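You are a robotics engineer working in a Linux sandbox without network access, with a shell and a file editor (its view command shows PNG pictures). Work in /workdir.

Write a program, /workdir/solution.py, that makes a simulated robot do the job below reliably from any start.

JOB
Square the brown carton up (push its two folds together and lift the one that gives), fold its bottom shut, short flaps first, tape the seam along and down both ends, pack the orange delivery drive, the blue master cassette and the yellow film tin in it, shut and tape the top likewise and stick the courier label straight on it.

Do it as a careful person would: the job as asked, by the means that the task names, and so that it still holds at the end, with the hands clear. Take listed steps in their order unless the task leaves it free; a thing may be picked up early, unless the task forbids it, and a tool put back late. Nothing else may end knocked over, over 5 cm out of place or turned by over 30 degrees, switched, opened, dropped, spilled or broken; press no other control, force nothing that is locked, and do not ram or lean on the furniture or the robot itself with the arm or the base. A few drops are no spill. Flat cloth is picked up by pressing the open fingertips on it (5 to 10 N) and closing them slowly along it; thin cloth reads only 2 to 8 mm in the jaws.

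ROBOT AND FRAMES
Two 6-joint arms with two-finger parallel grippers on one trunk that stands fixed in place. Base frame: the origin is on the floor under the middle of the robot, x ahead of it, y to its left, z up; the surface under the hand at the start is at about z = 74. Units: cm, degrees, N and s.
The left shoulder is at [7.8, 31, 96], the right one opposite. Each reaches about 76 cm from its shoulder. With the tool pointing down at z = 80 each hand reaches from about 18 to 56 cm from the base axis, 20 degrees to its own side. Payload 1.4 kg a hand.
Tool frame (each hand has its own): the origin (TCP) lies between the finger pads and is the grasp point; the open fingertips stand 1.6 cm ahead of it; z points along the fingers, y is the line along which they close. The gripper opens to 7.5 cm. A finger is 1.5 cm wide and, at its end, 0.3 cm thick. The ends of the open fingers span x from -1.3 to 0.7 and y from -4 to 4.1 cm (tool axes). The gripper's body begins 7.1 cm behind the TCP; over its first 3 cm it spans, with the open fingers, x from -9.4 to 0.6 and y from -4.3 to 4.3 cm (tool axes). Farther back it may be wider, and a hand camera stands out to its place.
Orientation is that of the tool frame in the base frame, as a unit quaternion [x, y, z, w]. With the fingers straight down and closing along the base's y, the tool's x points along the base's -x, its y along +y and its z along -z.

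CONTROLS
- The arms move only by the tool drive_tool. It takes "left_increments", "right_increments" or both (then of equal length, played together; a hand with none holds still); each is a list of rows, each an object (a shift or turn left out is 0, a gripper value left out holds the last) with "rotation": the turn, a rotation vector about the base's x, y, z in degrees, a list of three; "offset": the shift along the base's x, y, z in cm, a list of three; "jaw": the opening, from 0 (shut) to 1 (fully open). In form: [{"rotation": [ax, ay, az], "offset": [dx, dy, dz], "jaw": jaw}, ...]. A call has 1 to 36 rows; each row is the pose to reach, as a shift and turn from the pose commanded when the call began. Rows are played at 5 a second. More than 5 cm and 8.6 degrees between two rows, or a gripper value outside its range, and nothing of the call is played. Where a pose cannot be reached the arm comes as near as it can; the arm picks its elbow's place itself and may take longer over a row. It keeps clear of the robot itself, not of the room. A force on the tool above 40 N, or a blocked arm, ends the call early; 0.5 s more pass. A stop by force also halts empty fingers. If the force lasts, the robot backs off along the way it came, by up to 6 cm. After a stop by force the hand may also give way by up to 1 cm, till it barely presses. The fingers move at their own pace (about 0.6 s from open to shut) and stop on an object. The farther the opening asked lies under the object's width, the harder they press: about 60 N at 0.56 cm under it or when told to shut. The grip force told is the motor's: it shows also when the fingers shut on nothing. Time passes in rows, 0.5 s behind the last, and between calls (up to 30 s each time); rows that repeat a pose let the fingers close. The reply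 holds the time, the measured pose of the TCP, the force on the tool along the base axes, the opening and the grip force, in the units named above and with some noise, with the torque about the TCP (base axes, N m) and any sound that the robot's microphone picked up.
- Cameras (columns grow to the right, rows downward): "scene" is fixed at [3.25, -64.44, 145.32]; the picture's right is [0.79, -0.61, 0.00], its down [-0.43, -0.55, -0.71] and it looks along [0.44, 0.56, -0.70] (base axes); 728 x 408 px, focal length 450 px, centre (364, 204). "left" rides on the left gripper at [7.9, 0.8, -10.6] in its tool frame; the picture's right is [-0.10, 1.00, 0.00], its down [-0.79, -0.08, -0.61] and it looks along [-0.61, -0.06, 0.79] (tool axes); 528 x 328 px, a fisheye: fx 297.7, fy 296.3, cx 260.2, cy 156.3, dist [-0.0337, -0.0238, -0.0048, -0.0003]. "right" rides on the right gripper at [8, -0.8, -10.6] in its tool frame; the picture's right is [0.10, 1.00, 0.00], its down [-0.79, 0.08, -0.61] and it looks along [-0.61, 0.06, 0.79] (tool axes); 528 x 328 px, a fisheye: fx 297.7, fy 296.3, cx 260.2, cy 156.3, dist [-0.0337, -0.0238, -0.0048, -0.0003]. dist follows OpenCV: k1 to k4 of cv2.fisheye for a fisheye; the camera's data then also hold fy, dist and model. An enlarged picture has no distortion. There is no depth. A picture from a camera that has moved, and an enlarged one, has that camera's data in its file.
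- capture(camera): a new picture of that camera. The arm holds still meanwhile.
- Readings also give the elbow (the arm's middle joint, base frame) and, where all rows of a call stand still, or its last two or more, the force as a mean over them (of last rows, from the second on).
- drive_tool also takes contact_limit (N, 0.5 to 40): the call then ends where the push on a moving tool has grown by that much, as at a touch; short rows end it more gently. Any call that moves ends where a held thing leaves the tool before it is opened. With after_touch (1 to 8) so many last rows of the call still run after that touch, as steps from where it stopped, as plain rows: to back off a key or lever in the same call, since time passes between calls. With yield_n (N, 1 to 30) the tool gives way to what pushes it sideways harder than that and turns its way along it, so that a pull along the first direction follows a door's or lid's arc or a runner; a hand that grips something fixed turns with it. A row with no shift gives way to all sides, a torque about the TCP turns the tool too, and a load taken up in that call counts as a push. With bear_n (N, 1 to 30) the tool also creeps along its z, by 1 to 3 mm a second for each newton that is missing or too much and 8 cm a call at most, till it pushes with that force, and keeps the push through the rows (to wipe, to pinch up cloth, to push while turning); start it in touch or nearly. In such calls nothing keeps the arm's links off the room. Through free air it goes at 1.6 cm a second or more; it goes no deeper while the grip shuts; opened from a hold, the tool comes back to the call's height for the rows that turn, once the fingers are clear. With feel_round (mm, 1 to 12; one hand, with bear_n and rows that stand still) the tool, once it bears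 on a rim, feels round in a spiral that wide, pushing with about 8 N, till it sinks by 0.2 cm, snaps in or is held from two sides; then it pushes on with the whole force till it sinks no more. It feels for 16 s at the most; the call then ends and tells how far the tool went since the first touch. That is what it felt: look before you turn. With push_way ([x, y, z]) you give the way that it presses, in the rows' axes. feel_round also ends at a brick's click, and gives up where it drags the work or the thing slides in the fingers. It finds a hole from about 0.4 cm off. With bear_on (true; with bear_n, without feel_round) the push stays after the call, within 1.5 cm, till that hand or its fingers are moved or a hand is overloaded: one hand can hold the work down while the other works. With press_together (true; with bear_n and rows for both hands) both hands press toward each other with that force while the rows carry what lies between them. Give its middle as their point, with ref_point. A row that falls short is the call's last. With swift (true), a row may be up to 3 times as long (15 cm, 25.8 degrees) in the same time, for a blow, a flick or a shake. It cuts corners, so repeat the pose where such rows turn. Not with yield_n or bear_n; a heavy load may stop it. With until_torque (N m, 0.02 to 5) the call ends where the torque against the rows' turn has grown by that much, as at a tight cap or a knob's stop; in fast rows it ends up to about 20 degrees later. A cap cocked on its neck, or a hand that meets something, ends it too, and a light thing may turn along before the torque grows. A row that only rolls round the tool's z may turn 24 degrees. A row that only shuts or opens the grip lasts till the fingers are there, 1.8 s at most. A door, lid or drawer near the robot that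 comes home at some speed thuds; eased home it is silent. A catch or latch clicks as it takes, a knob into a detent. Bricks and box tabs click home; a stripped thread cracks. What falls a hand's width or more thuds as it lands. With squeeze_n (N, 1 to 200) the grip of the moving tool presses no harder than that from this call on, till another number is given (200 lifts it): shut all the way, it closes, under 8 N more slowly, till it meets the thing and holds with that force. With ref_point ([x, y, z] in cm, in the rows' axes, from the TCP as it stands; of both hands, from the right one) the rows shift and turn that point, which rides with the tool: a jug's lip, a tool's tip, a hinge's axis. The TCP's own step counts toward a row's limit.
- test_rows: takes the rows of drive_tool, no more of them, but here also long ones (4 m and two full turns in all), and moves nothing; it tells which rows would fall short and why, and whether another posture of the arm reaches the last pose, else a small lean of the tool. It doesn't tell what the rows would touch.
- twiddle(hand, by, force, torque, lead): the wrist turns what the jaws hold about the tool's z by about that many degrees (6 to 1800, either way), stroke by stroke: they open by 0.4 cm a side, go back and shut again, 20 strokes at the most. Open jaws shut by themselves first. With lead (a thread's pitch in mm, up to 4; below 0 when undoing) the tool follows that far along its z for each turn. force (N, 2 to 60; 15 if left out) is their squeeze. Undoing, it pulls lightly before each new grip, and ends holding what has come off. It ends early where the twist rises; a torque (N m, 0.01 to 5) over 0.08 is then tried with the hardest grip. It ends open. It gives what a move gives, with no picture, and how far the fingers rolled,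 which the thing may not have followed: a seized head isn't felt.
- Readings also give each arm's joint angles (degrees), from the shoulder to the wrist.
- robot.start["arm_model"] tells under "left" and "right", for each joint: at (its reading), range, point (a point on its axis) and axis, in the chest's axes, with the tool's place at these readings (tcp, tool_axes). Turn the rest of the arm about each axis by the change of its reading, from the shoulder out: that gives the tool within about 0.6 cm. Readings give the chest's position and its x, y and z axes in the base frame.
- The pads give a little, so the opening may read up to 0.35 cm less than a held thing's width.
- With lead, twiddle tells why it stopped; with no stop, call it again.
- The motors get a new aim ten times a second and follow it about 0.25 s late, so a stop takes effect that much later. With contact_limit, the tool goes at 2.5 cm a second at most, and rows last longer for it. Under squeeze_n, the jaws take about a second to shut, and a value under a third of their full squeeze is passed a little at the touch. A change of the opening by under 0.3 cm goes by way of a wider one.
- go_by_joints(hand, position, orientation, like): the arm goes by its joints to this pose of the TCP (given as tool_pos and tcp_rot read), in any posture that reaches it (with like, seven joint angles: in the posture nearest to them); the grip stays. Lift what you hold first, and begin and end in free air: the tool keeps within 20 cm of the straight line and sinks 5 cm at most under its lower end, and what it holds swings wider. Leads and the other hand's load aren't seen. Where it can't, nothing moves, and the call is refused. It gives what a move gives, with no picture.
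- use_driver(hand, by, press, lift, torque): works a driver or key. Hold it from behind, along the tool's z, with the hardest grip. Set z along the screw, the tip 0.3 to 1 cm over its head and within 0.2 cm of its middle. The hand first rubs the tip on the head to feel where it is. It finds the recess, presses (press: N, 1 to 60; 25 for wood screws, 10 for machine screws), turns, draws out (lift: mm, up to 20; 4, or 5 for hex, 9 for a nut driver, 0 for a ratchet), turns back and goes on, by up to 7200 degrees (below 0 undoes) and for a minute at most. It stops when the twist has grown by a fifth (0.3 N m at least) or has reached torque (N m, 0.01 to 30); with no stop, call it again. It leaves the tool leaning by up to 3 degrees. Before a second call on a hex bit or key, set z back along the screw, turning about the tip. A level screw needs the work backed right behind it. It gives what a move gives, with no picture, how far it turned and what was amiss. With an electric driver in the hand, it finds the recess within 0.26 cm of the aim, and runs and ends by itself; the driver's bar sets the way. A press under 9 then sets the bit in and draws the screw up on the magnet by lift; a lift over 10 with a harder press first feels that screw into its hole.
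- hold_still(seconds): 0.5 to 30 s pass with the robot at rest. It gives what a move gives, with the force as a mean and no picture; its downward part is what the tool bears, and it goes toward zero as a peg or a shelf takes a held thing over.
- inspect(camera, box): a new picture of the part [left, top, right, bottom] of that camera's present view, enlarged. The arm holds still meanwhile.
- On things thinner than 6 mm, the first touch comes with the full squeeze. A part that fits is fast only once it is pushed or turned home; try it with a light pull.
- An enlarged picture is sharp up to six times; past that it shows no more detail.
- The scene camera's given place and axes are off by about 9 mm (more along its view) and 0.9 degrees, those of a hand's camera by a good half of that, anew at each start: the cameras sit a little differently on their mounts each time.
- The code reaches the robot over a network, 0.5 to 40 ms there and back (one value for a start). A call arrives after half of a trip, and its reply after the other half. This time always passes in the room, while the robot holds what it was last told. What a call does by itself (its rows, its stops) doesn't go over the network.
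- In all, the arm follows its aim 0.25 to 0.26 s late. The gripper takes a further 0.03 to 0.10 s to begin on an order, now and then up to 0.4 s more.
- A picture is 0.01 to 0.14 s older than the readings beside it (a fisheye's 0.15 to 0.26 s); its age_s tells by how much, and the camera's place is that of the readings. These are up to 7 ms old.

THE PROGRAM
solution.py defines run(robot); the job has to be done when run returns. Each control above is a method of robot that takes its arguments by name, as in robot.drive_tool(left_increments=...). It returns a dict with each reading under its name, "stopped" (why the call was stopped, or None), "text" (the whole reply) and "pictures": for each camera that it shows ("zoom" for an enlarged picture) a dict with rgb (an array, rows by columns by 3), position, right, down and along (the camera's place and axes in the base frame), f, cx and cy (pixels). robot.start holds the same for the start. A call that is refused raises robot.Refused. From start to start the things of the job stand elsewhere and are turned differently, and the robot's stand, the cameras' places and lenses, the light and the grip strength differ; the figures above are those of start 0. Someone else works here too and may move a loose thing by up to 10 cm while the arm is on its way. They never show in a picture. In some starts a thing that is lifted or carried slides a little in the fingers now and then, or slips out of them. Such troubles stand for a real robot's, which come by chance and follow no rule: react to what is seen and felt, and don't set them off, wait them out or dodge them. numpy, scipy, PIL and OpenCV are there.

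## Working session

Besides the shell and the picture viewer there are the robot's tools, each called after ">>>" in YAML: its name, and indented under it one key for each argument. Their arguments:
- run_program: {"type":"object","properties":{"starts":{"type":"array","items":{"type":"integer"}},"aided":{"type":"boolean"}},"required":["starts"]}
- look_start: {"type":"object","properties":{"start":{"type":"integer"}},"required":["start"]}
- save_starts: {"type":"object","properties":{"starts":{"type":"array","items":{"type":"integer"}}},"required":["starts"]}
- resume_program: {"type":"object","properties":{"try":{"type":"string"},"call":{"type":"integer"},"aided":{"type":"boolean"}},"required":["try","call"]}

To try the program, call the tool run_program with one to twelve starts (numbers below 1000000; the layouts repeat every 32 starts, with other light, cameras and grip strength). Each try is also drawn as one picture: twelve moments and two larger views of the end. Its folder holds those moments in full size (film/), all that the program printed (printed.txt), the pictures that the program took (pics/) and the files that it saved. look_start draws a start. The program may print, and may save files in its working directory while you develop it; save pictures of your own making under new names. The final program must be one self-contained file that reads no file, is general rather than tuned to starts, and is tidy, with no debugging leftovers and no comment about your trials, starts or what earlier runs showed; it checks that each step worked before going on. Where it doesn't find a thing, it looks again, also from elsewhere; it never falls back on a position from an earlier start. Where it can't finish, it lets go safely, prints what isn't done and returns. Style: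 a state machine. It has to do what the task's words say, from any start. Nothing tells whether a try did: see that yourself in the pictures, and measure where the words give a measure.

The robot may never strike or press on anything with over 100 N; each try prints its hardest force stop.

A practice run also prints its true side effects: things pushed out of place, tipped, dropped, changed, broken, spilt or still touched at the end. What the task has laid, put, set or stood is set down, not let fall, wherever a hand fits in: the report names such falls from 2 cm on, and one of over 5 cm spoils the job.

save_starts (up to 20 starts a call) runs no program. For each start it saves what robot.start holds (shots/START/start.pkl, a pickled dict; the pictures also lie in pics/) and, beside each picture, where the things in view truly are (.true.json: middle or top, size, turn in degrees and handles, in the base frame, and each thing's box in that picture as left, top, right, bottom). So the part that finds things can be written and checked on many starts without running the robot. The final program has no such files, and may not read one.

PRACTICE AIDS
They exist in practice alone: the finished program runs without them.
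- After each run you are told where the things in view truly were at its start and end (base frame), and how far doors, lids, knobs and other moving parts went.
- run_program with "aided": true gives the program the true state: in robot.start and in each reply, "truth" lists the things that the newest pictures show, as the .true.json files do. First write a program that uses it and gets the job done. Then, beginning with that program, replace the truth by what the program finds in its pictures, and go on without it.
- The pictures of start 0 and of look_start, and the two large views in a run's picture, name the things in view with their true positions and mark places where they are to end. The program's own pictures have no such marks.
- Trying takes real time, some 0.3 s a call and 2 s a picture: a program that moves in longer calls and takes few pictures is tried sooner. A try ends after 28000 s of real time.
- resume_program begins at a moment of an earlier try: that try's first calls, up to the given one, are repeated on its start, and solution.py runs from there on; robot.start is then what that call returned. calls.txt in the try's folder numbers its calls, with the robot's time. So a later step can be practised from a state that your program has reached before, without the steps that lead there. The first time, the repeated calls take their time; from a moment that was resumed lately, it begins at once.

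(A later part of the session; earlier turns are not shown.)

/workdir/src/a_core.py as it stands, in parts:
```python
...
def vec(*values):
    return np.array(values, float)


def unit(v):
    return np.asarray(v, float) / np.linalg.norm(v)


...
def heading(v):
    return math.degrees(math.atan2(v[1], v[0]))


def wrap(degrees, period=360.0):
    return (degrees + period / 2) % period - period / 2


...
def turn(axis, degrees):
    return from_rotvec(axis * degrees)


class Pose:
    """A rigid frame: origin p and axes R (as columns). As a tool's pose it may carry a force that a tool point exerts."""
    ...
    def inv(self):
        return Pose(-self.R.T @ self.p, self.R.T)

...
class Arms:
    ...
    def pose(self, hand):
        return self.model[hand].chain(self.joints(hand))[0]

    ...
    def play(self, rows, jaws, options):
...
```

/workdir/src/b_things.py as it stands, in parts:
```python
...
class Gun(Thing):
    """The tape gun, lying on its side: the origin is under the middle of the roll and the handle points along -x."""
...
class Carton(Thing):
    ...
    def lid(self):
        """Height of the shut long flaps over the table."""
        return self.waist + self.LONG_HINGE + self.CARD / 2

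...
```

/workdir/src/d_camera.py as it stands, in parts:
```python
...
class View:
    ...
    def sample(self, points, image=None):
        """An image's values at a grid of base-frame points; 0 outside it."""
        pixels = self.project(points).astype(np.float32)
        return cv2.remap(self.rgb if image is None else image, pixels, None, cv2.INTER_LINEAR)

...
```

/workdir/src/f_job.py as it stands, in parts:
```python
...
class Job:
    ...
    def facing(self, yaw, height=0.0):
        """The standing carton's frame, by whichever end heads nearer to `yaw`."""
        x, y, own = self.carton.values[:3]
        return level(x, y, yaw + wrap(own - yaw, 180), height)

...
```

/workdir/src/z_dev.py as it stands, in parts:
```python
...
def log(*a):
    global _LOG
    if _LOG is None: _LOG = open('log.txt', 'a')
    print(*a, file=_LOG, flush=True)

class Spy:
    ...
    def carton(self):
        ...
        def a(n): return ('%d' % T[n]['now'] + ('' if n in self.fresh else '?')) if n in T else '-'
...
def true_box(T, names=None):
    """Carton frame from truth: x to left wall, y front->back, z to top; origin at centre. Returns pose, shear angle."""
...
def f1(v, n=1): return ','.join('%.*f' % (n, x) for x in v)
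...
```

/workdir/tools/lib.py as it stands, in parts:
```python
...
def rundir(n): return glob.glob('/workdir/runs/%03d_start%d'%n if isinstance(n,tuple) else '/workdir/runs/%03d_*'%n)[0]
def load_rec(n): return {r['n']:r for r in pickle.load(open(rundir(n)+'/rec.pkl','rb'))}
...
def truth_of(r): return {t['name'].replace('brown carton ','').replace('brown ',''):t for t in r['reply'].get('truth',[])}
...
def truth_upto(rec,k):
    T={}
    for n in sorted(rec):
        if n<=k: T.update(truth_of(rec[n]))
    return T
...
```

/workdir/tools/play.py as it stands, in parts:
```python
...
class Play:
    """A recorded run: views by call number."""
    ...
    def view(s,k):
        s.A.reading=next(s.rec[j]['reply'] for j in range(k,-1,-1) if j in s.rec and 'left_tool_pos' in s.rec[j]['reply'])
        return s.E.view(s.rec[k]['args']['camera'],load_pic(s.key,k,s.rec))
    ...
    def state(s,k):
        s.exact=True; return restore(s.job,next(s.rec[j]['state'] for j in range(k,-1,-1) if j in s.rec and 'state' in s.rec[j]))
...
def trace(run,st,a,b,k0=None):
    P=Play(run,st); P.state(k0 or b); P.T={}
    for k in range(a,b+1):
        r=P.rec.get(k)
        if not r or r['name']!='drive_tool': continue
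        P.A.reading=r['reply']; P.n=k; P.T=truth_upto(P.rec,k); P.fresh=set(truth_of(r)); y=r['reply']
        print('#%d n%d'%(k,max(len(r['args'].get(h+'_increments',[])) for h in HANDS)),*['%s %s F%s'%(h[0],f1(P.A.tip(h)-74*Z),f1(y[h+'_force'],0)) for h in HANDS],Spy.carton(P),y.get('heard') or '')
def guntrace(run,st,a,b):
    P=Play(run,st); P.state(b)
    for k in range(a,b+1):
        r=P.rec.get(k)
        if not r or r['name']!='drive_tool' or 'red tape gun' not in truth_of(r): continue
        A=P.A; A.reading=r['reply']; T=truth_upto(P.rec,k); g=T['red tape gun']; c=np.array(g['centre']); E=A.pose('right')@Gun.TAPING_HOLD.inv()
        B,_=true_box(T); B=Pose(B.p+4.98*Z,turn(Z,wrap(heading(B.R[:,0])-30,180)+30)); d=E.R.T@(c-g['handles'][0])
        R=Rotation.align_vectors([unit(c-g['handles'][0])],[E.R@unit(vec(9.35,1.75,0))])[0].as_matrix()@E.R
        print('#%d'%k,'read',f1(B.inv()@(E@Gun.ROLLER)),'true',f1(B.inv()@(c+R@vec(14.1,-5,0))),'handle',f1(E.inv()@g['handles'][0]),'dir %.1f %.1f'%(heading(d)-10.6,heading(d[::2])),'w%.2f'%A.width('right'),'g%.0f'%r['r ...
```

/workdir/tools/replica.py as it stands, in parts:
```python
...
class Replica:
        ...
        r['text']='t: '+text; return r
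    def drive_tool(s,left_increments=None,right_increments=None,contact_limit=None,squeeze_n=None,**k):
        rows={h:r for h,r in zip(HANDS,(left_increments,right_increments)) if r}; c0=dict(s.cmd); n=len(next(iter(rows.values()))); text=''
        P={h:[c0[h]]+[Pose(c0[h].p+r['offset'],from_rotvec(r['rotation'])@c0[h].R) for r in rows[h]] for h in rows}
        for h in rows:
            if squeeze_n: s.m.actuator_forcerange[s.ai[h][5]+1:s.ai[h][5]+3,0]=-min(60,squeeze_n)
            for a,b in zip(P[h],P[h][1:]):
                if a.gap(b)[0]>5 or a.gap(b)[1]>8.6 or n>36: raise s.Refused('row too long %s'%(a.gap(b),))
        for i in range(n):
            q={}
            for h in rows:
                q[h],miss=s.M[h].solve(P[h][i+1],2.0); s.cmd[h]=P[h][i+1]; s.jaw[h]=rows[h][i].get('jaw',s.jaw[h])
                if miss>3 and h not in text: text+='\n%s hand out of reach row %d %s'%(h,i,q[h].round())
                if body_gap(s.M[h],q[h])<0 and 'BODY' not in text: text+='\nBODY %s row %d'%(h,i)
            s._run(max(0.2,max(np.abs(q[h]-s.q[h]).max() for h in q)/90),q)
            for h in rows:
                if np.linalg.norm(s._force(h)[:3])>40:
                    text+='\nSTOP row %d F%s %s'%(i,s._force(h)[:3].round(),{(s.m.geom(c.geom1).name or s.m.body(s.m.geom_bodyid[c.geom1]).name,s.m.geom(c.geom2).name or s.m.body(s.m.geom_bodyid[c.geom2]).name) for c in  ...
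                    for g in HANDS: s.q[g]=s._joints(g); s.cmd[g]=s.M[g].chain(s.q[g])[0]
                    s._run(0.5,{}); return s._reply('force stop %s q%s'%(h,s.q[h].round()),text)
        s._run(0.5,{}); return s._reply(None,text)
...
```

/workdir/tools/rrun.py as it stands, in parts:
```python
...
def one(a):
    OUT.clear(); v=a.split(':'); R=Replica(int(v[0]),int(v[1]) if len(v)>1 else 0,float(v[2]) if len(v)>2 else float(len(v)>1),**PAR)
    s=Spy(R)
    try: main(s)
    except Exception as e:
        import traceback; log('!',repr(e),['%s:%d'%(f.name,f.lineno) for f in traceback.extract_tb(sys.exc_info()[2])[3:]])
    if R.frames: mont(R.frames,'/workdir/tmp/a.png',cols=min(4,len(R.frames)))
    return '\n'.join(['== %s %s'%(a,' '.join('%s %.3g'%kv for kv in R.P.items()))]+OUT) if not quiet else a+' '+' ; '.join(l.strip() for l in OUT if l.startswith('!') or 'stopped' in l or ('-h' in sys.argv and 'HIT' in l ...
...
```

```bash
cd /workdir && grep -E 'front|ROOM' runs/076_start42/log.txt | head -8 | cut -c1-150; python3 - <<'E'
exec(open('/workdir/tools/play.py').read())
trace(76,42,183,190,176); print()
trace(76,42,206,214,205); print(); trace(76,66,246,253,245)
print(); trace(76,40,643,653,642)
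rec=load_rec((76,39))
for k in (329,585): print(rec[k]['reply']['text'][:520],len(rec[k]['args']['right_increments']))
E
sed -n '/^#642/,/^#650/p' runs/076_start40/log.txt | cut -c1-160; sed -n '/^!! #329/,/^#585/p' runs/076_start39/log.txt | tail -12| cut -c1-160
```

```text
  ROOM -5.7 turn_gun.plan {'yaw': 1.0, 'nearer': 0, 'aside': -45.0}
  front 29 flat 40,-7 tape 44,-5 -28 pack 38,3 60
  ROOM -10.6 .lookout.plan {'hand': 'left', 'share': 1.0, 'yaw': 0, 'pitch': 40}
  ROOM -10.6 .lookout.plan {'hand': 'right', 'share': 1.0, 'yaw': 0, 'pitch': 10}
  ROOM -14.7 .lookout.plan {'hand': 'left', 'share': 1.0, 'yaw': 0, 'pitch': 40}
  ROOM -14.7 .lookout.plan {'hand': 'right', 'share': 1.0, 'yaw': 15, 'pitch': 20}
#183 n4 l 40.2,0.2,0.1 F-1,12,4 r 39.2,-31.6,8.0 F-0,-13,1 box 40.2,-15.7,78.2 y1 r-13 p90 th2 
#184 n4 l 40.2,0.2,0.1 F-0,15,4 r 39.1,-31.4,8.1 F0,-15,3 box 40.1,-15.7,78.2 y0 r-13 p90 th2 
#185 n4 l 40.2,0.2,0.1 F-0,18,6 r 39.0,-31.3,8.1 F-0,-18,3 box 40.1,-15.6,78.3 y0 r-13 p90 th2 
#186 n4 l 40.1,-0.0,0.1 F-0,16,4 r 38.8,-26.7,11.3 F2,-11,10 box 39.9,-13.3,80.0 y-0 r1 p90 th59 
#187 n14 l 40.3,0.3,2.9 F-1,0,-0 r 39.6,-32.4,12.3 F-0,0,-1 box 39.9,-15.8,77.5 y1 r0 p90 th29 
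#188 n10 l 30.3,0.7,22.8 F-3,4,-3 r 39.6,-32.5,12.2 F-0,0,-1 box 39.9,-15.8,77.5 y1 r0 p90 th29 
#189 n6 l 30.2,0.7,23.0 F-1,2,-0 r 24.7,-19.4,23.2 F1,-1,1 box 39.9,-15.8,77.5 y1 r0 p90 th29 

#206 n5 l 32.9,-4.4,18.7 F-1,1,-1 r 32.8,-35.7,21.6 F-3,2,-3 box 39.8,-13.5,78.6 y2 r0 p90 th40 
#207 n9 l 32.5,-0.2,7.1 F1,-1,0 r 32.8,-35.7,21.6 F0,0,-1 box 39.8,-13.5,78.6 y2 r0 p90 th40 
#208 n4 l 32.5,-0.2,7.1 F-0,-1,0 r 31.6,-33.1,6.4 F0,-1,2 box 39.8,-13.5,78.6 y2 r0 p90 th40 
#209 n32 l 32.4,1.9,6.3 F2,-0,-2 r 30.6,-17.3,10.9 F-0,-1,1 box 40.6,-7.8,83.0 y2 r-16 p91 th48 bot 2/3/0/0 
#210 n19 l 34.8,2.1,23.3 F1,-0,-1 r 37.0,-15.8,23.9 F-2,1,0 box 42.8,-6.5,78.3 y11 r-0 p90 th36 bot 0/0/1/0 
#211 n14 l 37.4,0.2,14.6 F1,-0,0 r 39.9,-13.6,15.2 F4,-1,-0 box 42.8,-6.5,78.3 y11 r-0 p90 th36 bot 0/0/1/0 
#212 n9 l 38.2,7.6,20.9 F2,0,-0 r 41.1,-21.4,21.7 F4,-0,0 box 42.8,-6.5,78.3 y11 r-0 p90 th36 bot 0/0/1/0 
#213 n7 l 28.3,6.1,24.7 F0,2,-2 r 41.1,-21.4,21.7 F1,0,0 box 42.8,-6.5,78.3 y11 r-0 p90 th36 bot 0/0/1/0 
#214 n8 l 28.4,6.2,24.7 F0,1,0 r 21.8,-12.6,25.0 F2,2,2 box 42.8,-6.5,78.3 y11 r-0 p90 th36 bot 0/0/1/0 

#246 n7 l 34.3,2.3,6.3 F2,-1,2 r 26.1,-20.8,19.0 F-1,-1,0 box 42.6,-11.1,78.6 y-0 r-0 p90 th40 top 1/0/0/0 
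#247 n6 l 34.3,2.3,6.3 F1,-1,-1 r 35.4,-30.9,5.8 F0,0,1 box 42.6,-11.1,78.6 y-0 r0 p90 th40 top 1/0/0/0 
#248 n32 l 34.6,4.3,5.8 F0,4,2 r 34.9,-15.6,9.9 F-3,-1,0 box 42.9,-6.1,81.0 y-1 r-1 p90 th89 bot 6/7/0/1 top 1/0/0/0 
#249 n19 l 35.7,1.2,22.1 F-0,3,-1 r 41.2,-18.5,22.7 F-0,-1,-1 box 37.3,-9.4,88.3 y5 r-5 p-179 th82 bot 8/7/0/1 top 1/0/0/0 
#250 n14 l 39.4,-2.1,16.1 F-4,3,3 r 44.4,-14.9,16.3 F-3,-0,5 box 40.8,-8.2,85.4 y5 r0 p180 th93 bot 90/84/0/-1 top 1/0/0/0 
#251 n9 l 39.1,6.1,20.4 F1,-0,-1 r 44.8,-23.6,20.7 F-2,-0,-1 box 40.5,-8.0,85.4 y6 r0 p180 th86 bot 58/41/0/-1 top 1/0/0/0 
#252 n7 l 29.2,4.3,24.3 F-1,1,-0 r 44.8,-23.7,20.7 F-0,-1,0 box 40.5,-8.0,85.4 y6 r0 p180 th86 bot 58/41/0/-1 top 1/0/0/0 
#253 n6 l 29.2,4.4,24.3 F-0,0,-0 r 33.0,-14.5,23.4 F2,1,2 box 40.5,-8.0,85.4 y6 r0 p180 th86 bot 58/41/0/-1 top 1/0/0/0 

#643 n2 l 43.4,-1.6,18.2 F0,-1,-1 r 36.4,-11.1,27.6 F-1,0,-0 box 46.0,-2.3,79.0 y-116 r-0 p0 th87 bot 89?/94?/90?/90? top 90/92/90/90 
#644 n12 l 42.5,-1.0,12.1 F0,-0,1 r 36.4,-11.1,27.6 F-1,0,-0 box 46.0,-2.3,79.0 y-116 r-0 p0 th87 bot 89?/94?/90?/90? top 90/92/90/90 
#645 n5 l 42.4,-1.1,12.1 F0,-1,1 r 48.9,-3.6,15.1 F4,1,0 box 46.0,-2.3,79.0 y-116 r-0 p0 th87 bot 89?/94?/90?/90? top 90/92/90/90 
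#646 n7 l 42.4,-1.1,12.1 F-0,-1,1 r 48.2,-4.0,10.7 F-1,-0,7 box 46.0,-2.3,79.0 y-116 r-0 p0 th87 bot 89?/94?/90?/90? top 90/92/90/90 
#647 n4 l 42.5,-1.1,12.3 F-0,0,1 r 48.2,-4.0,10.7 F-0,1,7 box 46.0,-2.3,79.0 y-116 r-0 p0 th87 bot 89?/94?/90?/90? top 90/92/90/90 
#648 n11 l 36.2,1.9,15.3 F2,-2,-2 r 48.2,-4.0,10.7 F0,1,8 box 46.0,-2.3,79.0 y-116 r-0 p0 th87 bot 89?/94?/90?/90? top 90/92/90/90 
#649 n12 l 33.8,35.9,20.7 F-0,-0,-2 r 48.2,-4.0,10.7 F-0,0,8 box 46.0,-2.3,79.0 y-116 r-0 p0 th87 bot 89?/94?/90?/90? top 89/92/90/90 
#650 n16 l 33.9,35.9,20.7 F1,1,-1 r 42.2,-1.1,11.0 F0,0,0 box 46.1,-2.4,79.0 y-117 r0 p-0 th87 bot 89?/94?/90?/90? top 89/91/90/90 
#651 n1 l 33.9,35.9,20.7 F0,0,0 r 42.1,-1.2,11.0 F-1,0,1 box 46.1,-2.4,79.0 y-117 r0 p-0 th87 bot 89?/94?/90?/90? top 89/91/90/90 
#652 n3 l 33.9,35.9,20.7 F-1,-0,0 r 41.4,-1.8,14.0 F0,-0,-1 box 46.1,-2.4,79.0 y-117 r0 p-0 th87 bot 89?/94?/90?/90? top 89/91/90/90 
#653 n3 l 33.9,35.9,20.7 F0,-0,-0 r 41.0,-2.0,17.9 F-1,-1,-2 box 46.1,-2.4,79.0 y-117 r0 p-0 th87 bot 89?/94?/90?/90? top 89/91/90/90 
t: 428.2
left_tool_pos: [33.16, 35.49, 96.05]
left_tcp_rot: [-0.024, 0.991, -0.002, 0.133]
left_force: [0.6, 0.0, -0.2]
left_mean force: [0.75, -0.14, 0.15]
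left_wrist_torque: [0.0, -0.04, 0.03]
left_width: 0.0
left_grip_force: 40.3
left_joint angles: [-11.8, -3.2, 0.0, 111.4, 56.8, 87.1, -8.7]
left_elbow: [6.49, 30.09, 122.4]
right_tool_pos: [46.54, -49.0, 78.43]
right_tcp_rot: [0.898, 0.348, 0.267, -0.05]
right_force: [-0.1, -0.2, 0.3]
right_mean force: [0.22, 0.14, 0.23]
right_wrist_torque: [0.01, -0.01, 0.0]
ri 1
t: 775.5
left_tool_pos: [43.69, -0.81, 85.25]
left_tcp_rot: [0.249, 0.906, -0.321, 0.124]
left_force: [0.0, 1.2, 20.9]
left_wrist_torque: [-0.12, 0.02, -0.04]
left_width: 0.0
left_grip_force: 40.1
left_joint angles: [28.4, 41.0, 0.0, 85.1, 28.5, 57.7, 5.1]
left_elbow: [23.0, 20.81, 115.9]
right_tool_pos: [16.44, 8.97, 98.54]
right_tcp_rot: [-0.59, 0.535, -0.099, 0.596]
right_force: [1.0, -2.0, -5.4]
right_wrist_torque: [0.15, 0.39, 0.07]
right_width: 2.19
right_grip_force: 51.9
right_joint angles: [96.9, 5.9, 0.0,  3
#642 t879 == take_label L[-2.8,-5.1,8.4] F5,-2,-1 w0.0| R[-4.5,-12.3,17.3] F1,1,-3 w7.5|  box 46.0,-2.3,79.0 y-116 r-0 p0 th87 bot 89?/94?/90?/90? top 90/92/90/
  #650 stopped: stopped in row 12 (right hand): the force on the tool passed its limit at 40 N (the readings are from after the stop); the commanded pose is now
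!! #650 stick_label: stopped in row 12 (right hand): the force on the tool passed its limit at 40 N (the readings are from after the stop); the commanded pose i
#650 t896    R[-3.8,-0.9,0.8] F0,0,-0 w0.0|  box 46.1,-2.4,79.0 y-117 r0 p-0 th87 bot 89?/94?/90?/90? top 89/91/90/90
#517 t697 == long_flaps L[-5.7,0.6,-0.2] F1,-0,-23 w3.6| R[0.1,-9.8,6.5] F1,4,-3 w0.0|  box 43.4,-4.1,79.0 y-116 r0 p0 th87 bot 89/97?/90/90 top 91/93/90/89
#520 t700 == turn_gun L[-5.7,0.6,-0.2] F1,-0,-23 w3.6|  box 43.4,-4.1,79.0 y-116 r0 p0 th87 bot 89/97?/90/90 top 91/93/90/89
#527 t711 == take_gun L[-5.7,0.6,-0.2] F1,-0,-23 w3.6|  true 33.8,-20.4,1.5 a92|  box 43.4,-4.1,79.0 y-116 r0 p0 th87 bot 89/97?/90/90 top 91/93/90/89
  #533 sight shift -0.9 roller 8.8,1.0,3.7
#533 t721    L[-5.7,0.6,-0.2] F1,-0,-23 w3.6| R[8.8,0.3,3.8] F0.4,1.8,-2.1 w2.2|  true 9.1,1.1,3.4 a9|  box 43.4,-4.1,79.0 y-116 r0 p0 th87 bot 89?/97?/90/90? t
  #543 on the far end x.x.x
  #555 on the flaps xxx.
  #571 along the seam x.xxxx..
  #584 heard: snap, rip
  #585 right hand out of reach, approached as far as the arm can: row 3 (row 3: the arm would meet the robot's body; short by 0.3 cm and 1.0 degrees)
!! #585 tape: a pose was out of reach
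#585 t776    L[-0.5,2.9,-0.3] F-0,0,0 w0.0| R[-13.5,-0.9,-0.8] F1.7,0.5,-4.8 w2.2|  true -12.6,0.6,-1.0 a57|  box 43.3,-4.1,79.0 y-116 r-0 p0 th87 bot 89?/97?/9
```

```bash
cd /workdir && cat > tools/ne.py <<'E'
# ne.py run starts: near-end traces (true roller)
import sys,re
exec(open('/workdir/tools/play.py').read())
run=int(sys.argv[1])
for st in map(int,sys.argv[2:]):
    P=Play(run,st); txt=open(rundir((run,st))+'/log.txt').read()
    for k0 in map(int,re.findall(r'#(\d+) along the seam',txt)):
        P.state(k0); out=[]; last=None
        for k in range(k0+4,k0+60):
            r=P.rec.get(k)
            if not r or r['name']!='drive_tool' or 'left_increments' in r['args']: 
                if out: break
                continue
            A=P.A; A.reading=r['reply']; T=truth_upto(P.rec,k); g=T['red tape gun']; c=np.array(g['centre']); E=A.pose('right')@Gun.TAPING_HOLD.inv()
            B,_=true_box(T); B=Pose(B.p+4.98*Z,turn(Z,wrap(heading(B.R[:,0])+28,180)-28))
            R=Rotation.align_vectors([unit(c-g['handles'][0])],[E.R@unit(vec(9.35,1.75,0))])[0].as_matrix()@E.R
            p=B.inv()@(c+R@vec(14.1,-5,0)); h=(r['reply'].get('heard') or '').replace('snap','S').replace('rip','r').replace(', ','')
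            if h or last is None or np.linalg.norm(p-last)>.35: out.append('%.1f/%.1f%s'%(p[0]+11.6,p[2],h)); last=p
        print(st,k0,'x%.1f y%.1f'%(B.p[0],p[1]),' '.join(out))
E
python3 tools/ne.py 76 38 39 32 33 37 41 43; grep -h -E 'near end [.x]' runs/076_*/log.txt | awk '{printf "%s ",$NF}'; echo;  grep -h -E 'far end [.x]' runs/076_*/log.txt | awk '{printf "%s ",$NF}'; echo; grep -h -E 'flaps [.x]' runs/076_*/log.txt | awk '{printf "%s ",$NF}'; echo; grep -h -E 'seam [.x]' runs/076_*/log.txt | awk '{printf "%s ",$NF}'
```

```text
38 257 x44.4 y1.5 -0.1/1.8 -0.4/2.0 -0.7/-0.6 -0.1/-1.5 -1.4/-1.6 -0.9/-2.5 -0.1/-3.1 -0.1/-3.1Sr -0.1/-3.3 0.1/-3.6 0.1/-4.4 -0.0/-5.0 -0.1/-6.1 -0.2/-5.6 -0.1/-5.3S -4.5/-4.4
38 367 x44.9 y1.6 -1.0/1.4 -0.7/-0.7 -0.1/-1.7 -0.1/-1.4r -2.0/-1.6 -1.9/-2.8 -0.0/-3.1 0.0/-3.1r -0.1/-3.5 -0.0/-3.9 0.1/-4.2r 0.1/-4.8 -0.0/-5.4 -0.1/-5.7 -0.1/-5.4S -4.9/-4.2
38 612 x43.6 y2.8 -1.1/1.6 -0.7/2.0 -0.6/-0.4 -0.8/-0.9 -0.1/-1.9 -0.1/-1.9r -1.8/-1.9 -1.5/-2.7 -0.2/-3.4r -0.2/-3.7 -0.2/-4.5r -0.4/-4.9 -0.3/-4.4S -4.4/-4.2
39 303 x44.3 y1.2 -1.0/1.5 -1.1/-0.6 -0.1/-0.8r -1.3/-0.9 -1.4/-2.5 -0.0/-2.5r -0.2/-3.1 -0.1/-3.8 -0.2/-4.2r -0.2/-5.0 -0.2/-5.8 -0.4/-5.3S -4.7/-4.2
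39 571 x43.3 y2.3 0.9/1.6 1.2/3.3 -1.3/1.6 -1.0/-0.4 -0.6/-0.8 -0.2/-1.5 -0.2/-1.4Sr -1.1/-1.0 -0.1/1.6
32 274 x44.1 y1.1 -0.6/0.6 -0.7/-1.3 -0.3/-1.7r -1.4/-1.6 -1.4/-3.2 -0.0/-3.4r 0.1/-3.8 0.1/-4.4r 0.1/-4.9 -0.1/-5.6 -0.1/-6.2 -0.2/-6.0S -5.1/-4.6
32 563 x43.5 y2.1 -0.8/1.3 -1.0/-1.0 -1.2/-1.5 -0.2/-2.0 -0.1/-1.9r -1.2/-1.6 -1.4/-2.9 -0.1/-3.4 -0.1/-3.4r -0.3/-3.7 -0.2/-4.5r 0.0/-4.8 -0.0/-4.9Sr -0.1/-4.7Sr -0.3/-4.6S -4.6/-4.4
33 233 x43.4 y1.3 0.4/1.3 0.6/2.9 -1.4/1.9 -1.3/-0.0 -0.1/-0.7 -0.1/-0.8r -1.6/-0.5 -1.4/-2.1 -0.2/-2.5 -0.3/-2.6r -0.3/-3.0 -0.3/-4.2r -0.3/-4.7 -0.3/-5.1 -0.5/-5.8 -0.4/-4.9 -0.3/-4.4S -4.6/-3.8
33 481 x41.8 y4.4 0.4/2.0 0.6/2.2 0.5/-0.3 1.5/-0.9r 0.1/-0.7 0.4/-2.1 1.5/-2.3r 1.3/-3.1 1.5/-3.6 1.5/-4.2r 1.3/-4.4 1.1/-3.9S -3.4/-3.7
37 267 x44.2 y1.5 -0.4/1.6 -0.8/-0.7 -0.9/-1.2 -0.1/-1.5r -1.4/-1.4 -1.2/-2.7 -0.1/-3.1 0.1/-3.0r -0.2/-3.4 -0.1/-4.0r 0.0/-4.6 -0.1/-5.4 -0.0/-6.0 -0.2/-5.8 -0.4/-5.6S -4.9/-4.5
37 510 x43.7 y1.0 -0.4/1.5 -0.7/-0.8 -0.1/-1.7 -0.2/-1.7r -2.0/-1.6 -1.1/-2.7 -0.1/-3.3r -0.1/-4.0r -0.2/-4.7 -0.4/-4.8 -0.2/-4.5 -0.4/-4.4S -4.7/-4.4
41 241 x44.2 y1.5 -0.9/1.8 -1.1/-0.5 -0.0/-0.9r -1.2/-0.9 -1.3/-2.2 -0.2/-2.7r -0.1/-3.8 -0.1/-4.3r -0.1/-4.8 -0.1/-5.5 -0.3/-5.8 -0.4/-5.0S -4.8/-4.1
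41 481 x43.8 y0.8 -1.0/1.8 -1.1/-0.6 -0.2/-0.9r -0.8/-0.7 -1.7/-2.4 -1.6/-2.8 -0.1/-2.8r -0.4/-3.4 -0.1/-3.8 -0.2/-4.3r -0.2/-4.0r -0.4/-3.9S -4.7/-4.3
43 242 x44.8 y1.1 -1.3/1.2 -1.5/1.5 -1.0/-0.9 0.0/-0.8r -1.3/-0.6 -0.8/-2.6 -0.1/-2.9 -0.2/-2.8r -0.1/-3.8 -0.3/-4.6r -0.3/-5.2 -0.1/-5.7 -0.2/-5.2 -0.2/-5.0S -5.0/-3.8
43 481 x44.0 y0.6 -1.7/1.2 -1.5/1.6 -1.1/-0.7 -0.1/-1.1r -1.8/-1.1 -1.2/-2.3 -0.1/-3.0r -0.3/-4.5r -0.2/-4.7 -0.3/-4.2S -4.8/-3.9
x.x..x... .x.x.x. .x.x..x.. x.x...x x.x...x.. .x.x.x. x..x.x.. .xx..x. ...x.... .x.x..x.. .xx...x x.x...x. .x.x..... x..x..x x.x...x.. x.x...x x..x..x. x.x...x x..x.x... x.x..x .xx...x.. .x.x...x 
..x.x x.x.x ..x.x x.x.x .x..x x.x.x .x..x x.x.x .x..x .x..x xx..x .x..x x.x.x .x..x x.x.x .x..x x.x.x .x..x x.x.x .x..x x.x.x .x..x x.x.x 
.x.x x.xx .x.x ..xx ..xx xxx. ..xx .xx. ..xx ..xx .xx. ..xx xxx. ..xx .x.x ..xx .x.x ..xx .xx. .x.x ..xx .xx. ..xx 
```

```bash
cd /workdir && cat > tools/tv.py <<'E'
# tv.py run starts: lid and near wall rectified at each check_tape
import sys,re
exec(open('/workdir/tools/play.py').read())
run=int(sys.argv[1]); tiles=[]
for st in map(int,sys.argv[2:]):
    P=Play(run,st); txt=open(rundir((run,st))+'/log.txt').read()
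    ks=list(map(int,re.findall(r'#(\d+) t\d+ == check_tape',txt)))
    for k0 in ks:
        P.state(k0); J=P.job; lid=J.facing(0,J.carton.lid)
        shots=[k for k in P.shots if k<k0][-3:]; V=P.view(shots[1])
        s=np.arange(-160,105)/10; ys=np.arange(-45,46)/10
        g=np.array([[(max(u,-10.35),y,min(u+10.35,0)) for u in s] for y in ys])
        im=V.sample(lid@g,V.rgb.astype(np.float32)).astype(np.uint8)[:,:,::-1].copy(); cv2.putText(im,'%d/%d'%(st,k0),(60,10),0,.35,(255,255,255)); tiles.append(np.pad(im,((0,2),(0,2),(0,0))))
tiles+=[0*tiles[0]]*(-len(tiles)%4)
cv2.imwrite('/workdir/tmp/a.png',np.vstack([np.hstack(tiles[i:i+4]) for i in range(0,len(tiles),4)]))
E
python3 tools/tv.py 76 32 33 36 37 38 40 41 43 66 67 39
```

```text
(no output)
```

View /workdir/tmp/a.png

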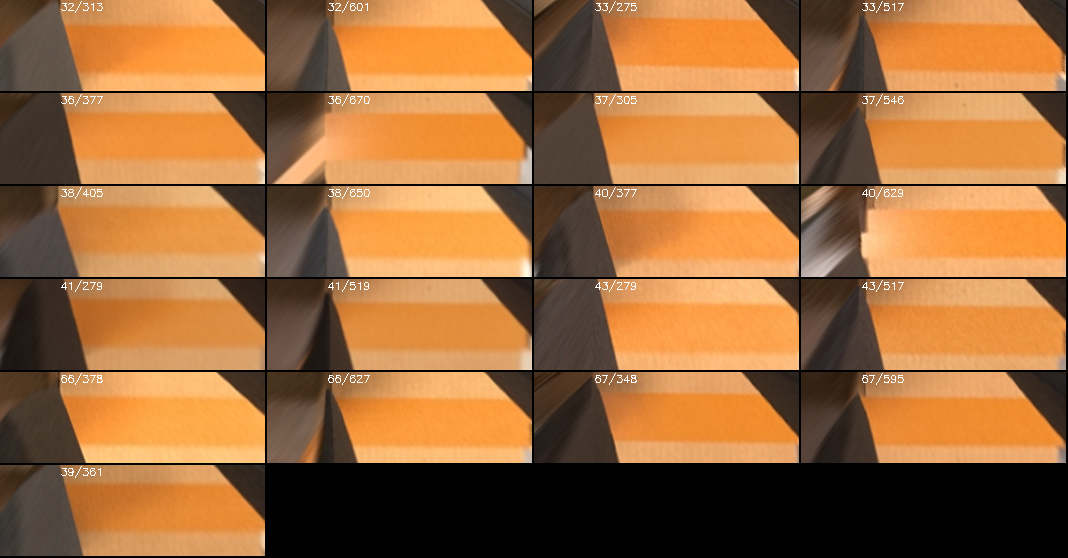

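```bash
cd /workdir && cat > /tmp/t2.py <<'E'
import sys,re
exec(open('/workdir/tools/play.py').read())
run=int(sys.argv[1])
for st in map(int,sys.argv[2:]):
    P=Play(run,st); txt=open(rundir((run,st))+'/log.txt').read()
    for k0 in map(int,re.findall(r'#(\d+) sight shift',txt)):
        P.state(k0); out=[]; last=None; B0=None
        for k in range(k0-3,k0+52):
            r=P.rec.get(k)
            if not r or r['name']!='drive_tool' or 'left_increments' in r['args']: continue
            A=P.A; A.reading=r['reply']; T=truth_upto(P.rec,k); g=T['red tape gun']; c=np.array(g['centre']); E=A.pose('right')@Gun.TAPING_HOLD.inv()
            B,_=true_box(T,set(truth_of(r))); B=Pose(B.p+4.98*Z,turn(Z,wrap(heading(B.R[:,0])+28,180)-28)); B0=B0 or B
            R=Rotation.align_vectors([unit(c-g['handles'][0])],[E.R@unit(vec(9.35,1.75,0))])[0].as_matrix()@E.R
            p=B.inv()@(c+R@vec(14.1,-5,0)); q=B0.inv()@(E@Gun.ROLLER); h=(r['reply'].get('heard') or '').replace('snap','S').replace('rip','r').replace(', ','')
            if last is None or abs(p[0]-last[0])>2.6 or 'S' in h: out.append('%.0f:%.1f/%.1f%s'%(p[0],p[1],q[1],h)); last=p
            if p[0]<-11 and p[2]<-2.5: break
        print(st,k0,' '.join(out),'end %.1f/%.1f box moved'%(p[1],q[1]),f1(B0.inv()@B.p),'%.0f'%heading((B0.inv()@B).R[:,0]))
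E
python3 /tmp/t2.py 76 32 33 37 38 39 41 43 66 67; grep -n -A22 'def inspect_ends' src/z_dev.py | cut -c1-220; sed -n 1,75p src/d_camera.py
```

```text
32 244 10:0.8/-0.1 14:0.7/-0.2 12:0.3/-0.5 9:0.2/-0.8 5:0.3/-0.5r 2:0.3/-0.4 -1:0.4/-0.5r -5:0.5/-0.3r -8:0.5/-0.2r -12:0.7/-0.3 end 1.0/-0.3 box moved 0.5,0.0,0.0 2
32 532 10:0.6/-0.1 14:1.2/0.0 12:0.1/-0.7 12:-0.1/-0.6rSr 9:0.2/-0.6 6:0.5/-0.4r 3:0.5/-0.6 -0:0.4/-0.3r -4:0.6/-0.4r -7:0.6/-0.4 -10:0.7/-0.3 -13:0.7/-0.5 end 0.9/-0.3 box moved 0.0,0.0,0.0 -0
33 201 11:1.5/0.9 15:0.5/-0.1 12:-0.1/-0.4 7:0.4/-0.3r 3:0.3/-0.3r -0:0.3/-0.4r -3:0.7/0.0r -8:0.4/-0.2r -11:1.2/0.2 end 1.2/0.0 box moved 0.0,-0.0,0.0 -0
33 448 11:0.9/0.4 15:0.6/-0.1 11:0.2/-0.2 12:0.1/-0.3rSr 9:0.1/-0.4 5:0.5/-0.2 2:0.5/-0.1r -1:0.4/-0.4r -5:0.4/-0.3r -8:-0.1/-1.2 -13:1.3/0.2 end 0.9/-0.3 box moved 0.0,-0.0,-0.0 0
37 235 10:0.6/-0.1 14:0.3/-0.4 12:-0.1/-0.6 9:0.2/-0.6 5:0.5/-0.2 2:0.6/-0.2r -2:0.6/-0.1r -5:0.7/0.0r -9:1.2/0.3r -12:1.5/0.3 end 1.5/0.3 box moved 0.1,0.0,0.0 0
37 477 10:0.6/-0.1 14:0.5/-0.2 12:0.1/-0.2r 9:-0.1/-0.7 5:0.4/-0.4 2:0.1/-0.5 -2:0.5/-0.3r -5:0.2/-0.4r -8:0.5/-0.7r -12:0.7/-0.4 end 0.7/-0.6 box moved -0.0,-0.0,-0.0 0
38 226 10:0.2/-0.6 15:0.4/-0.5 11:-0.4/-0.9 9:-0.1/-0.8 5:0.5/-0.3 2:0.1/-0.4r -2:0.8/0.1r -5:0.9/-0.0r -8:0.8/-0.1 -12:1.3/-0.1 end 1.1/0.1 box moved 0.0,0.0,0.0 0
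38 335 10:0.6/-0.3 15:0.4/-0.6 12:-0.1/-0.9 9:-0.2/-1.1 5:0.1/-0.7 2:0.3/-0.7r -2:0.3/-0.6r -5:0.2/-0.7r -8:-0.2/-1.3r -13:0.6/-0.8 end 1.8/-0.5 box moved 0.5,-0.0,-0.0 3
38 579 10:0.6/-0.3 15:0.9/-0.3 12:0.0/-0.7 9:-0.0/-0.7 5:0.3/-0.6 2:0.1/-0.6 -2:0.6/-0.5r -5:0.1/-0.9r -8:-0.3/-1.3r -13:1.0/-0.4 end 1.2/-0.5 box moved 0.0,0.0,0.0 0
39 272 11:1.5/-0.2 15:-0.2/-1.9 12:-0.6/-1.9 9:-0.6/-2.2r 5:0.2/-1.6 2:0.2/-1.5r -2:0.5/-1.3r -6:0.6/-1.2r -8:0.6/-1.5r -13:1.2/-1.0 end 1.3/-0.9 box moved 0.0,0.0,-0.0 0
39 533 10:0.7/0.0 15:0.2/-0.7 11:-0.2/-0.8 9:-0.2/-1.0r 5:0.0/-0.9 2:-0.2/-1.0 -2:-0.0/-1.1r -5:-0.7/-1.7r -8:-1.0/-2.4 -11:0.8/-0.6 -12:0.7/-1.4Sr end 0.7/-1.4 box moved -0.0,-0.0,-0.0 -0
41 209 10:0.3/0.1 14:1.1/0.5 12:0.6/0.2 9:0.4/-0.1r 5:0.7/0.2 2:0.8/0.4r -2:0.6/0.3r -5:0.7/0.2r -8:0.6/0.0 -12:1.2/0.5 end 1.3/0.4 box moved -0.0,-0.0,0.0 0
41 451 10:0.5/-0.1 14:1.1/0.7 12:0.5/0.1 9:0.4/-0.1 5:0.7/0.1r 2:0.8/0.3r -2:0.7/0.1r -5:0.7/0.1r -8:0.4/-0.3r -13:1.1/0.3 end 1.0/0.2 box moved 0.0,0.0,0.0 -0
43 209 10:0.6/0.8 14:1.0/0.9 12:-0.1/0.4 9:0.3/0.7 5:0.5/0.7 2:0.6/0.8r -2:0.4/0.6r -5:0.6/0.8r -9:0.4/0.5r -13:0.6/0.7 end 0.5/0.4 box moved -0.0,0.0,0.0 0
43 450 10:0.5/0.5 14:1.0/1.1 11:-0.1/0.3 9:0.0/0.2 5:0.2/0.4 2:0.3/0.5r -2:0.3/0.6r -5:0.3/0.6r -8:-0.3/-0.4r -13:0.7/0.6 end 0.5/0.4 box moved 0.0,0.0,0.0 -0
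66 309 10:-0.1/0.2 15:0.1/0.2 12:-0.3/0.1 9:0.2/0.2 6:0.1/0.4 2:0.6/0.7r -1:0.5/0.8r -5:0.6/0.9r -9:0.8/1.1r -12:1.2/1.3 end 1.1/0.8 box moved 0.3,0.0,0.0 1
66 562 10:0.3/0.9 15:0.7/1.2 12:0.5/1.0 12:0.5/0.9rSr 9:0.1/0.8 6:0.3/0.7r 4:0.3/0.8 0:0.4/0.9r -4:0.4/0.8r -7:0.3/0.8r -10:1.2/1.3 -13:1.2/1.2 end 0.6/0.6 box moved -0.0,-0.0,0.0 0
67 275 10:0.3/-0.1 14:1.0/0.4 12:-0.2/-0.4 9:0.2/-0.3 5:0.5/0.1 2:0.5/0.2 -2:0.4/0.1r -5:0.6/0.2r -8:0.2/-0.5 -14:1.7/1.0 end 0.9/-0.1 box moved 0.0,0.1,0.0 0
67 521 10:0.6/0.1 15:1.5/0.7 12:0.2/-0.2 9:0.1/-0.5 5:0.5/-0.3 2:0.4/-0.1r -2:0.3/-0.3r -6:0.2/-0.6r -9:0.2/-0.7 -13:1.4/0.1 end 0.9/-0.3 box moved -0.0,-0.0,0.0 0
201:def inspect_ends(job):
202-    """Orthographic pictures of both end walls, saved as ends.png."""
203-    c = job.carton; lid = job.facing(0, c.lid); out = []
204-    for end, hand in ((1, 'right'), (-1, 'left')):
205-        target = lid @ vec(10.35 * end, 0, -5)
206-        def plan(yaw, pitch):
207-            axes = lid.R @ turn(Z, yaw) @ turn(Y, -pitch) @ DOWN
208-            return [{hand: placing(vec(8.0, 0, -10.6) + 25 * turn(Y, -35) @ Z, target, axes)}]
209-        job.pilot.park()
210-        job.pilot.go(job.pilot.steps(plan, job.pilot.solids(), 7.5, yaw=(135, 125, 115, 105) if end > 0 else (0, -15, -30), pitch=(20, 10, 0))[0], {hand: 7.5})
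211-        (v,) = job.eyes.look([hand]); g = slab([10.35 * end], np.arange(-8, 8, .07), np.arange(1.5, -11, -.07))
212-        im = v.sample(lid @ g.reshape(229, -1, 3).transpose(1, 0, 2)).astype(float)
213-        out.append(np.clip(im * 150 / np.median(im[60:120, 60:170, 0]), 0, 255)[:, :, ::-1])
214-    cv2.imwrite('ends.png', np.hstack(out)); job.pilot.park()
# ---------------------------------------------------------------- pictures

def ramp(values, low, high):
    """0 at `low`, rising evenly to 1 at `high`."""
    return np.clip((values - low) / (high - low), 0.0, 1.0)


# Hue is the direction of (log R/G, log G/B) in degrees and strength is its length: (hue from, hue to, least strength).
COLOURS = {"card": (33, 69, 0.27), "red": (-10, 27, 0.45), "orange": (30, 66, 0.55), "yellow": (73, 100, 0.4),
           "blue": (-160, -95, 0.17)}


class View:
    """A picture with its camera. `doubt` is how far the camera may be off, in cm and degrees."""

    def __init__(self, rgb, pose, focal, centre, doubt, dist=None, seen=None, grey=None):
        self.rgb, self.pose, self.focal, self.centre, self.doubt, self.dist = rgb, pose, focal, centre, doubt, dist
        self.seen = np.ones(rgb.shape[:2], np.uint8) if seen is None else seen
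        self.smooth = cv2.GaussianBlur(rgb.astype(np.float32), (0, 0), 0.9)
        self.camera = self.angles = None  # which camera took it, and the joints of its arm as read
        logs = np.log(self.smooth + 4)
        if grey is None:
            pale = logs[(np.abs(np.diff(logs)).max(-1) < 0.25) & (self.smooth.min(-1) > 70)]
            grey = np.median(pale[np.argsort(pale[:, 0] - pale[:, 2])[:len(pale) * 2 // 3]], 0) if len(pale) > 99 else np.full(3, 5.0)
        self.grey = grey  # the table's colour
        red, green = np.moveaxis(-np.diff(logs - grey), -1, 0).astype(np.float32)
        self.hue, self.strength = np.degrees(np.arctan2(green, red)), np.hypot(red, green)
        self.light = np.exp((logs - grey).max(-1)).astype(np.float32)

    @classmethod
    def of(cls, picture, doubt):
        axes = np.array([picture["right"], picture["down"], picture["along"]], float).T
        return cls(np.ascontiguousarray(picture["rgb"]),
                   Pose(picture["position"], Rotation.from_matrix(axes).as_matrix()),
                   vec(picture["f"], picture.get("fy", picture["f"])), vec(picture["cx"], picture["cy"]) - 0.5, doubt,
                   np.array(picture["dist"], float) if picture.get("model") == "fisheye" else None)

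    def _bent(self, angle):
        return angle * np.polyval([*self.dist[::-1], 1.0], angle ** 2)

    def project(self, points, pose=None):
        """Pixels of base-frame points."""
        local = (pose or self.pose).inv() @ points
        if self.dist is None:
            return local[..., :2] / np.maximum(local[..., 2:], 1.0) * self.focal + self.centre
        radius = np.maximum(np.linalg.norm(local[..., :2], axis=-1, keepdims=True), 1e-9)
        angle = np.minimum(np.arctan2(radius, local[..., 2:]), 1.35)
        return local[..., :2] / radius * self._bent(angle) * self.focal + self.centre

    def rays(self, pixels):
        flat = (np.asarray(pixels, float) - self.centre) / self.focal
        if self.dist is not None:
            radius = np.maximum(np.linalg.norm(flat, axis=-1, keepdims=True), 1e-9)
            angles = np.linspace(0, 1.35, 300)
            flat = flat / radius * np.tan(np.interp(radius, self._bent(angles), angles))
        return np.concatenate([flat, np.ones_like(flat[..., :1])], -1) @ self.pose.R.T

    def hide(self, centres, radii):
        """Mark what lies behind these balls as not seen."""
        rows, columns = self.seen.shape
        rays = self.rays(np.stack(np.meshgrid(np.arange(1.5, columns, 4), np.arange(1.5, rows, 4)), -1))
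        centres = centres - self.pose.p
        along = rays @ centres.T / np.linalg.norm(rays, axis=-1, keepdims=True)
        free = (along < np.sqrt(np.maximum((centres ** 2).sum(1) - radii ** 2, 0))).all(-1)
        self.seen &= cv2.resize(free.astype(np.uint8), (columns, rows), interpolation=cv2.INTER_NEAREST)

    def sample(self, points, image=None):
        """An image's values at a grid of base-frame points; 0 outside it."""
        pixels = self.project(points).astype(np.float32)
        return cv2.remap(self.rgb if image is None else image, pixels, None, cv2.INTER_LINEAR)

    def facing(self, point, radius, half=200):
        """The picture as a straight lens aimed at `point` would show it, `radius` cm to all sides."""
        along = unit(point - self.pose.p)
        right = unit(np.cross(self.pose.R[:, 1], along))
```

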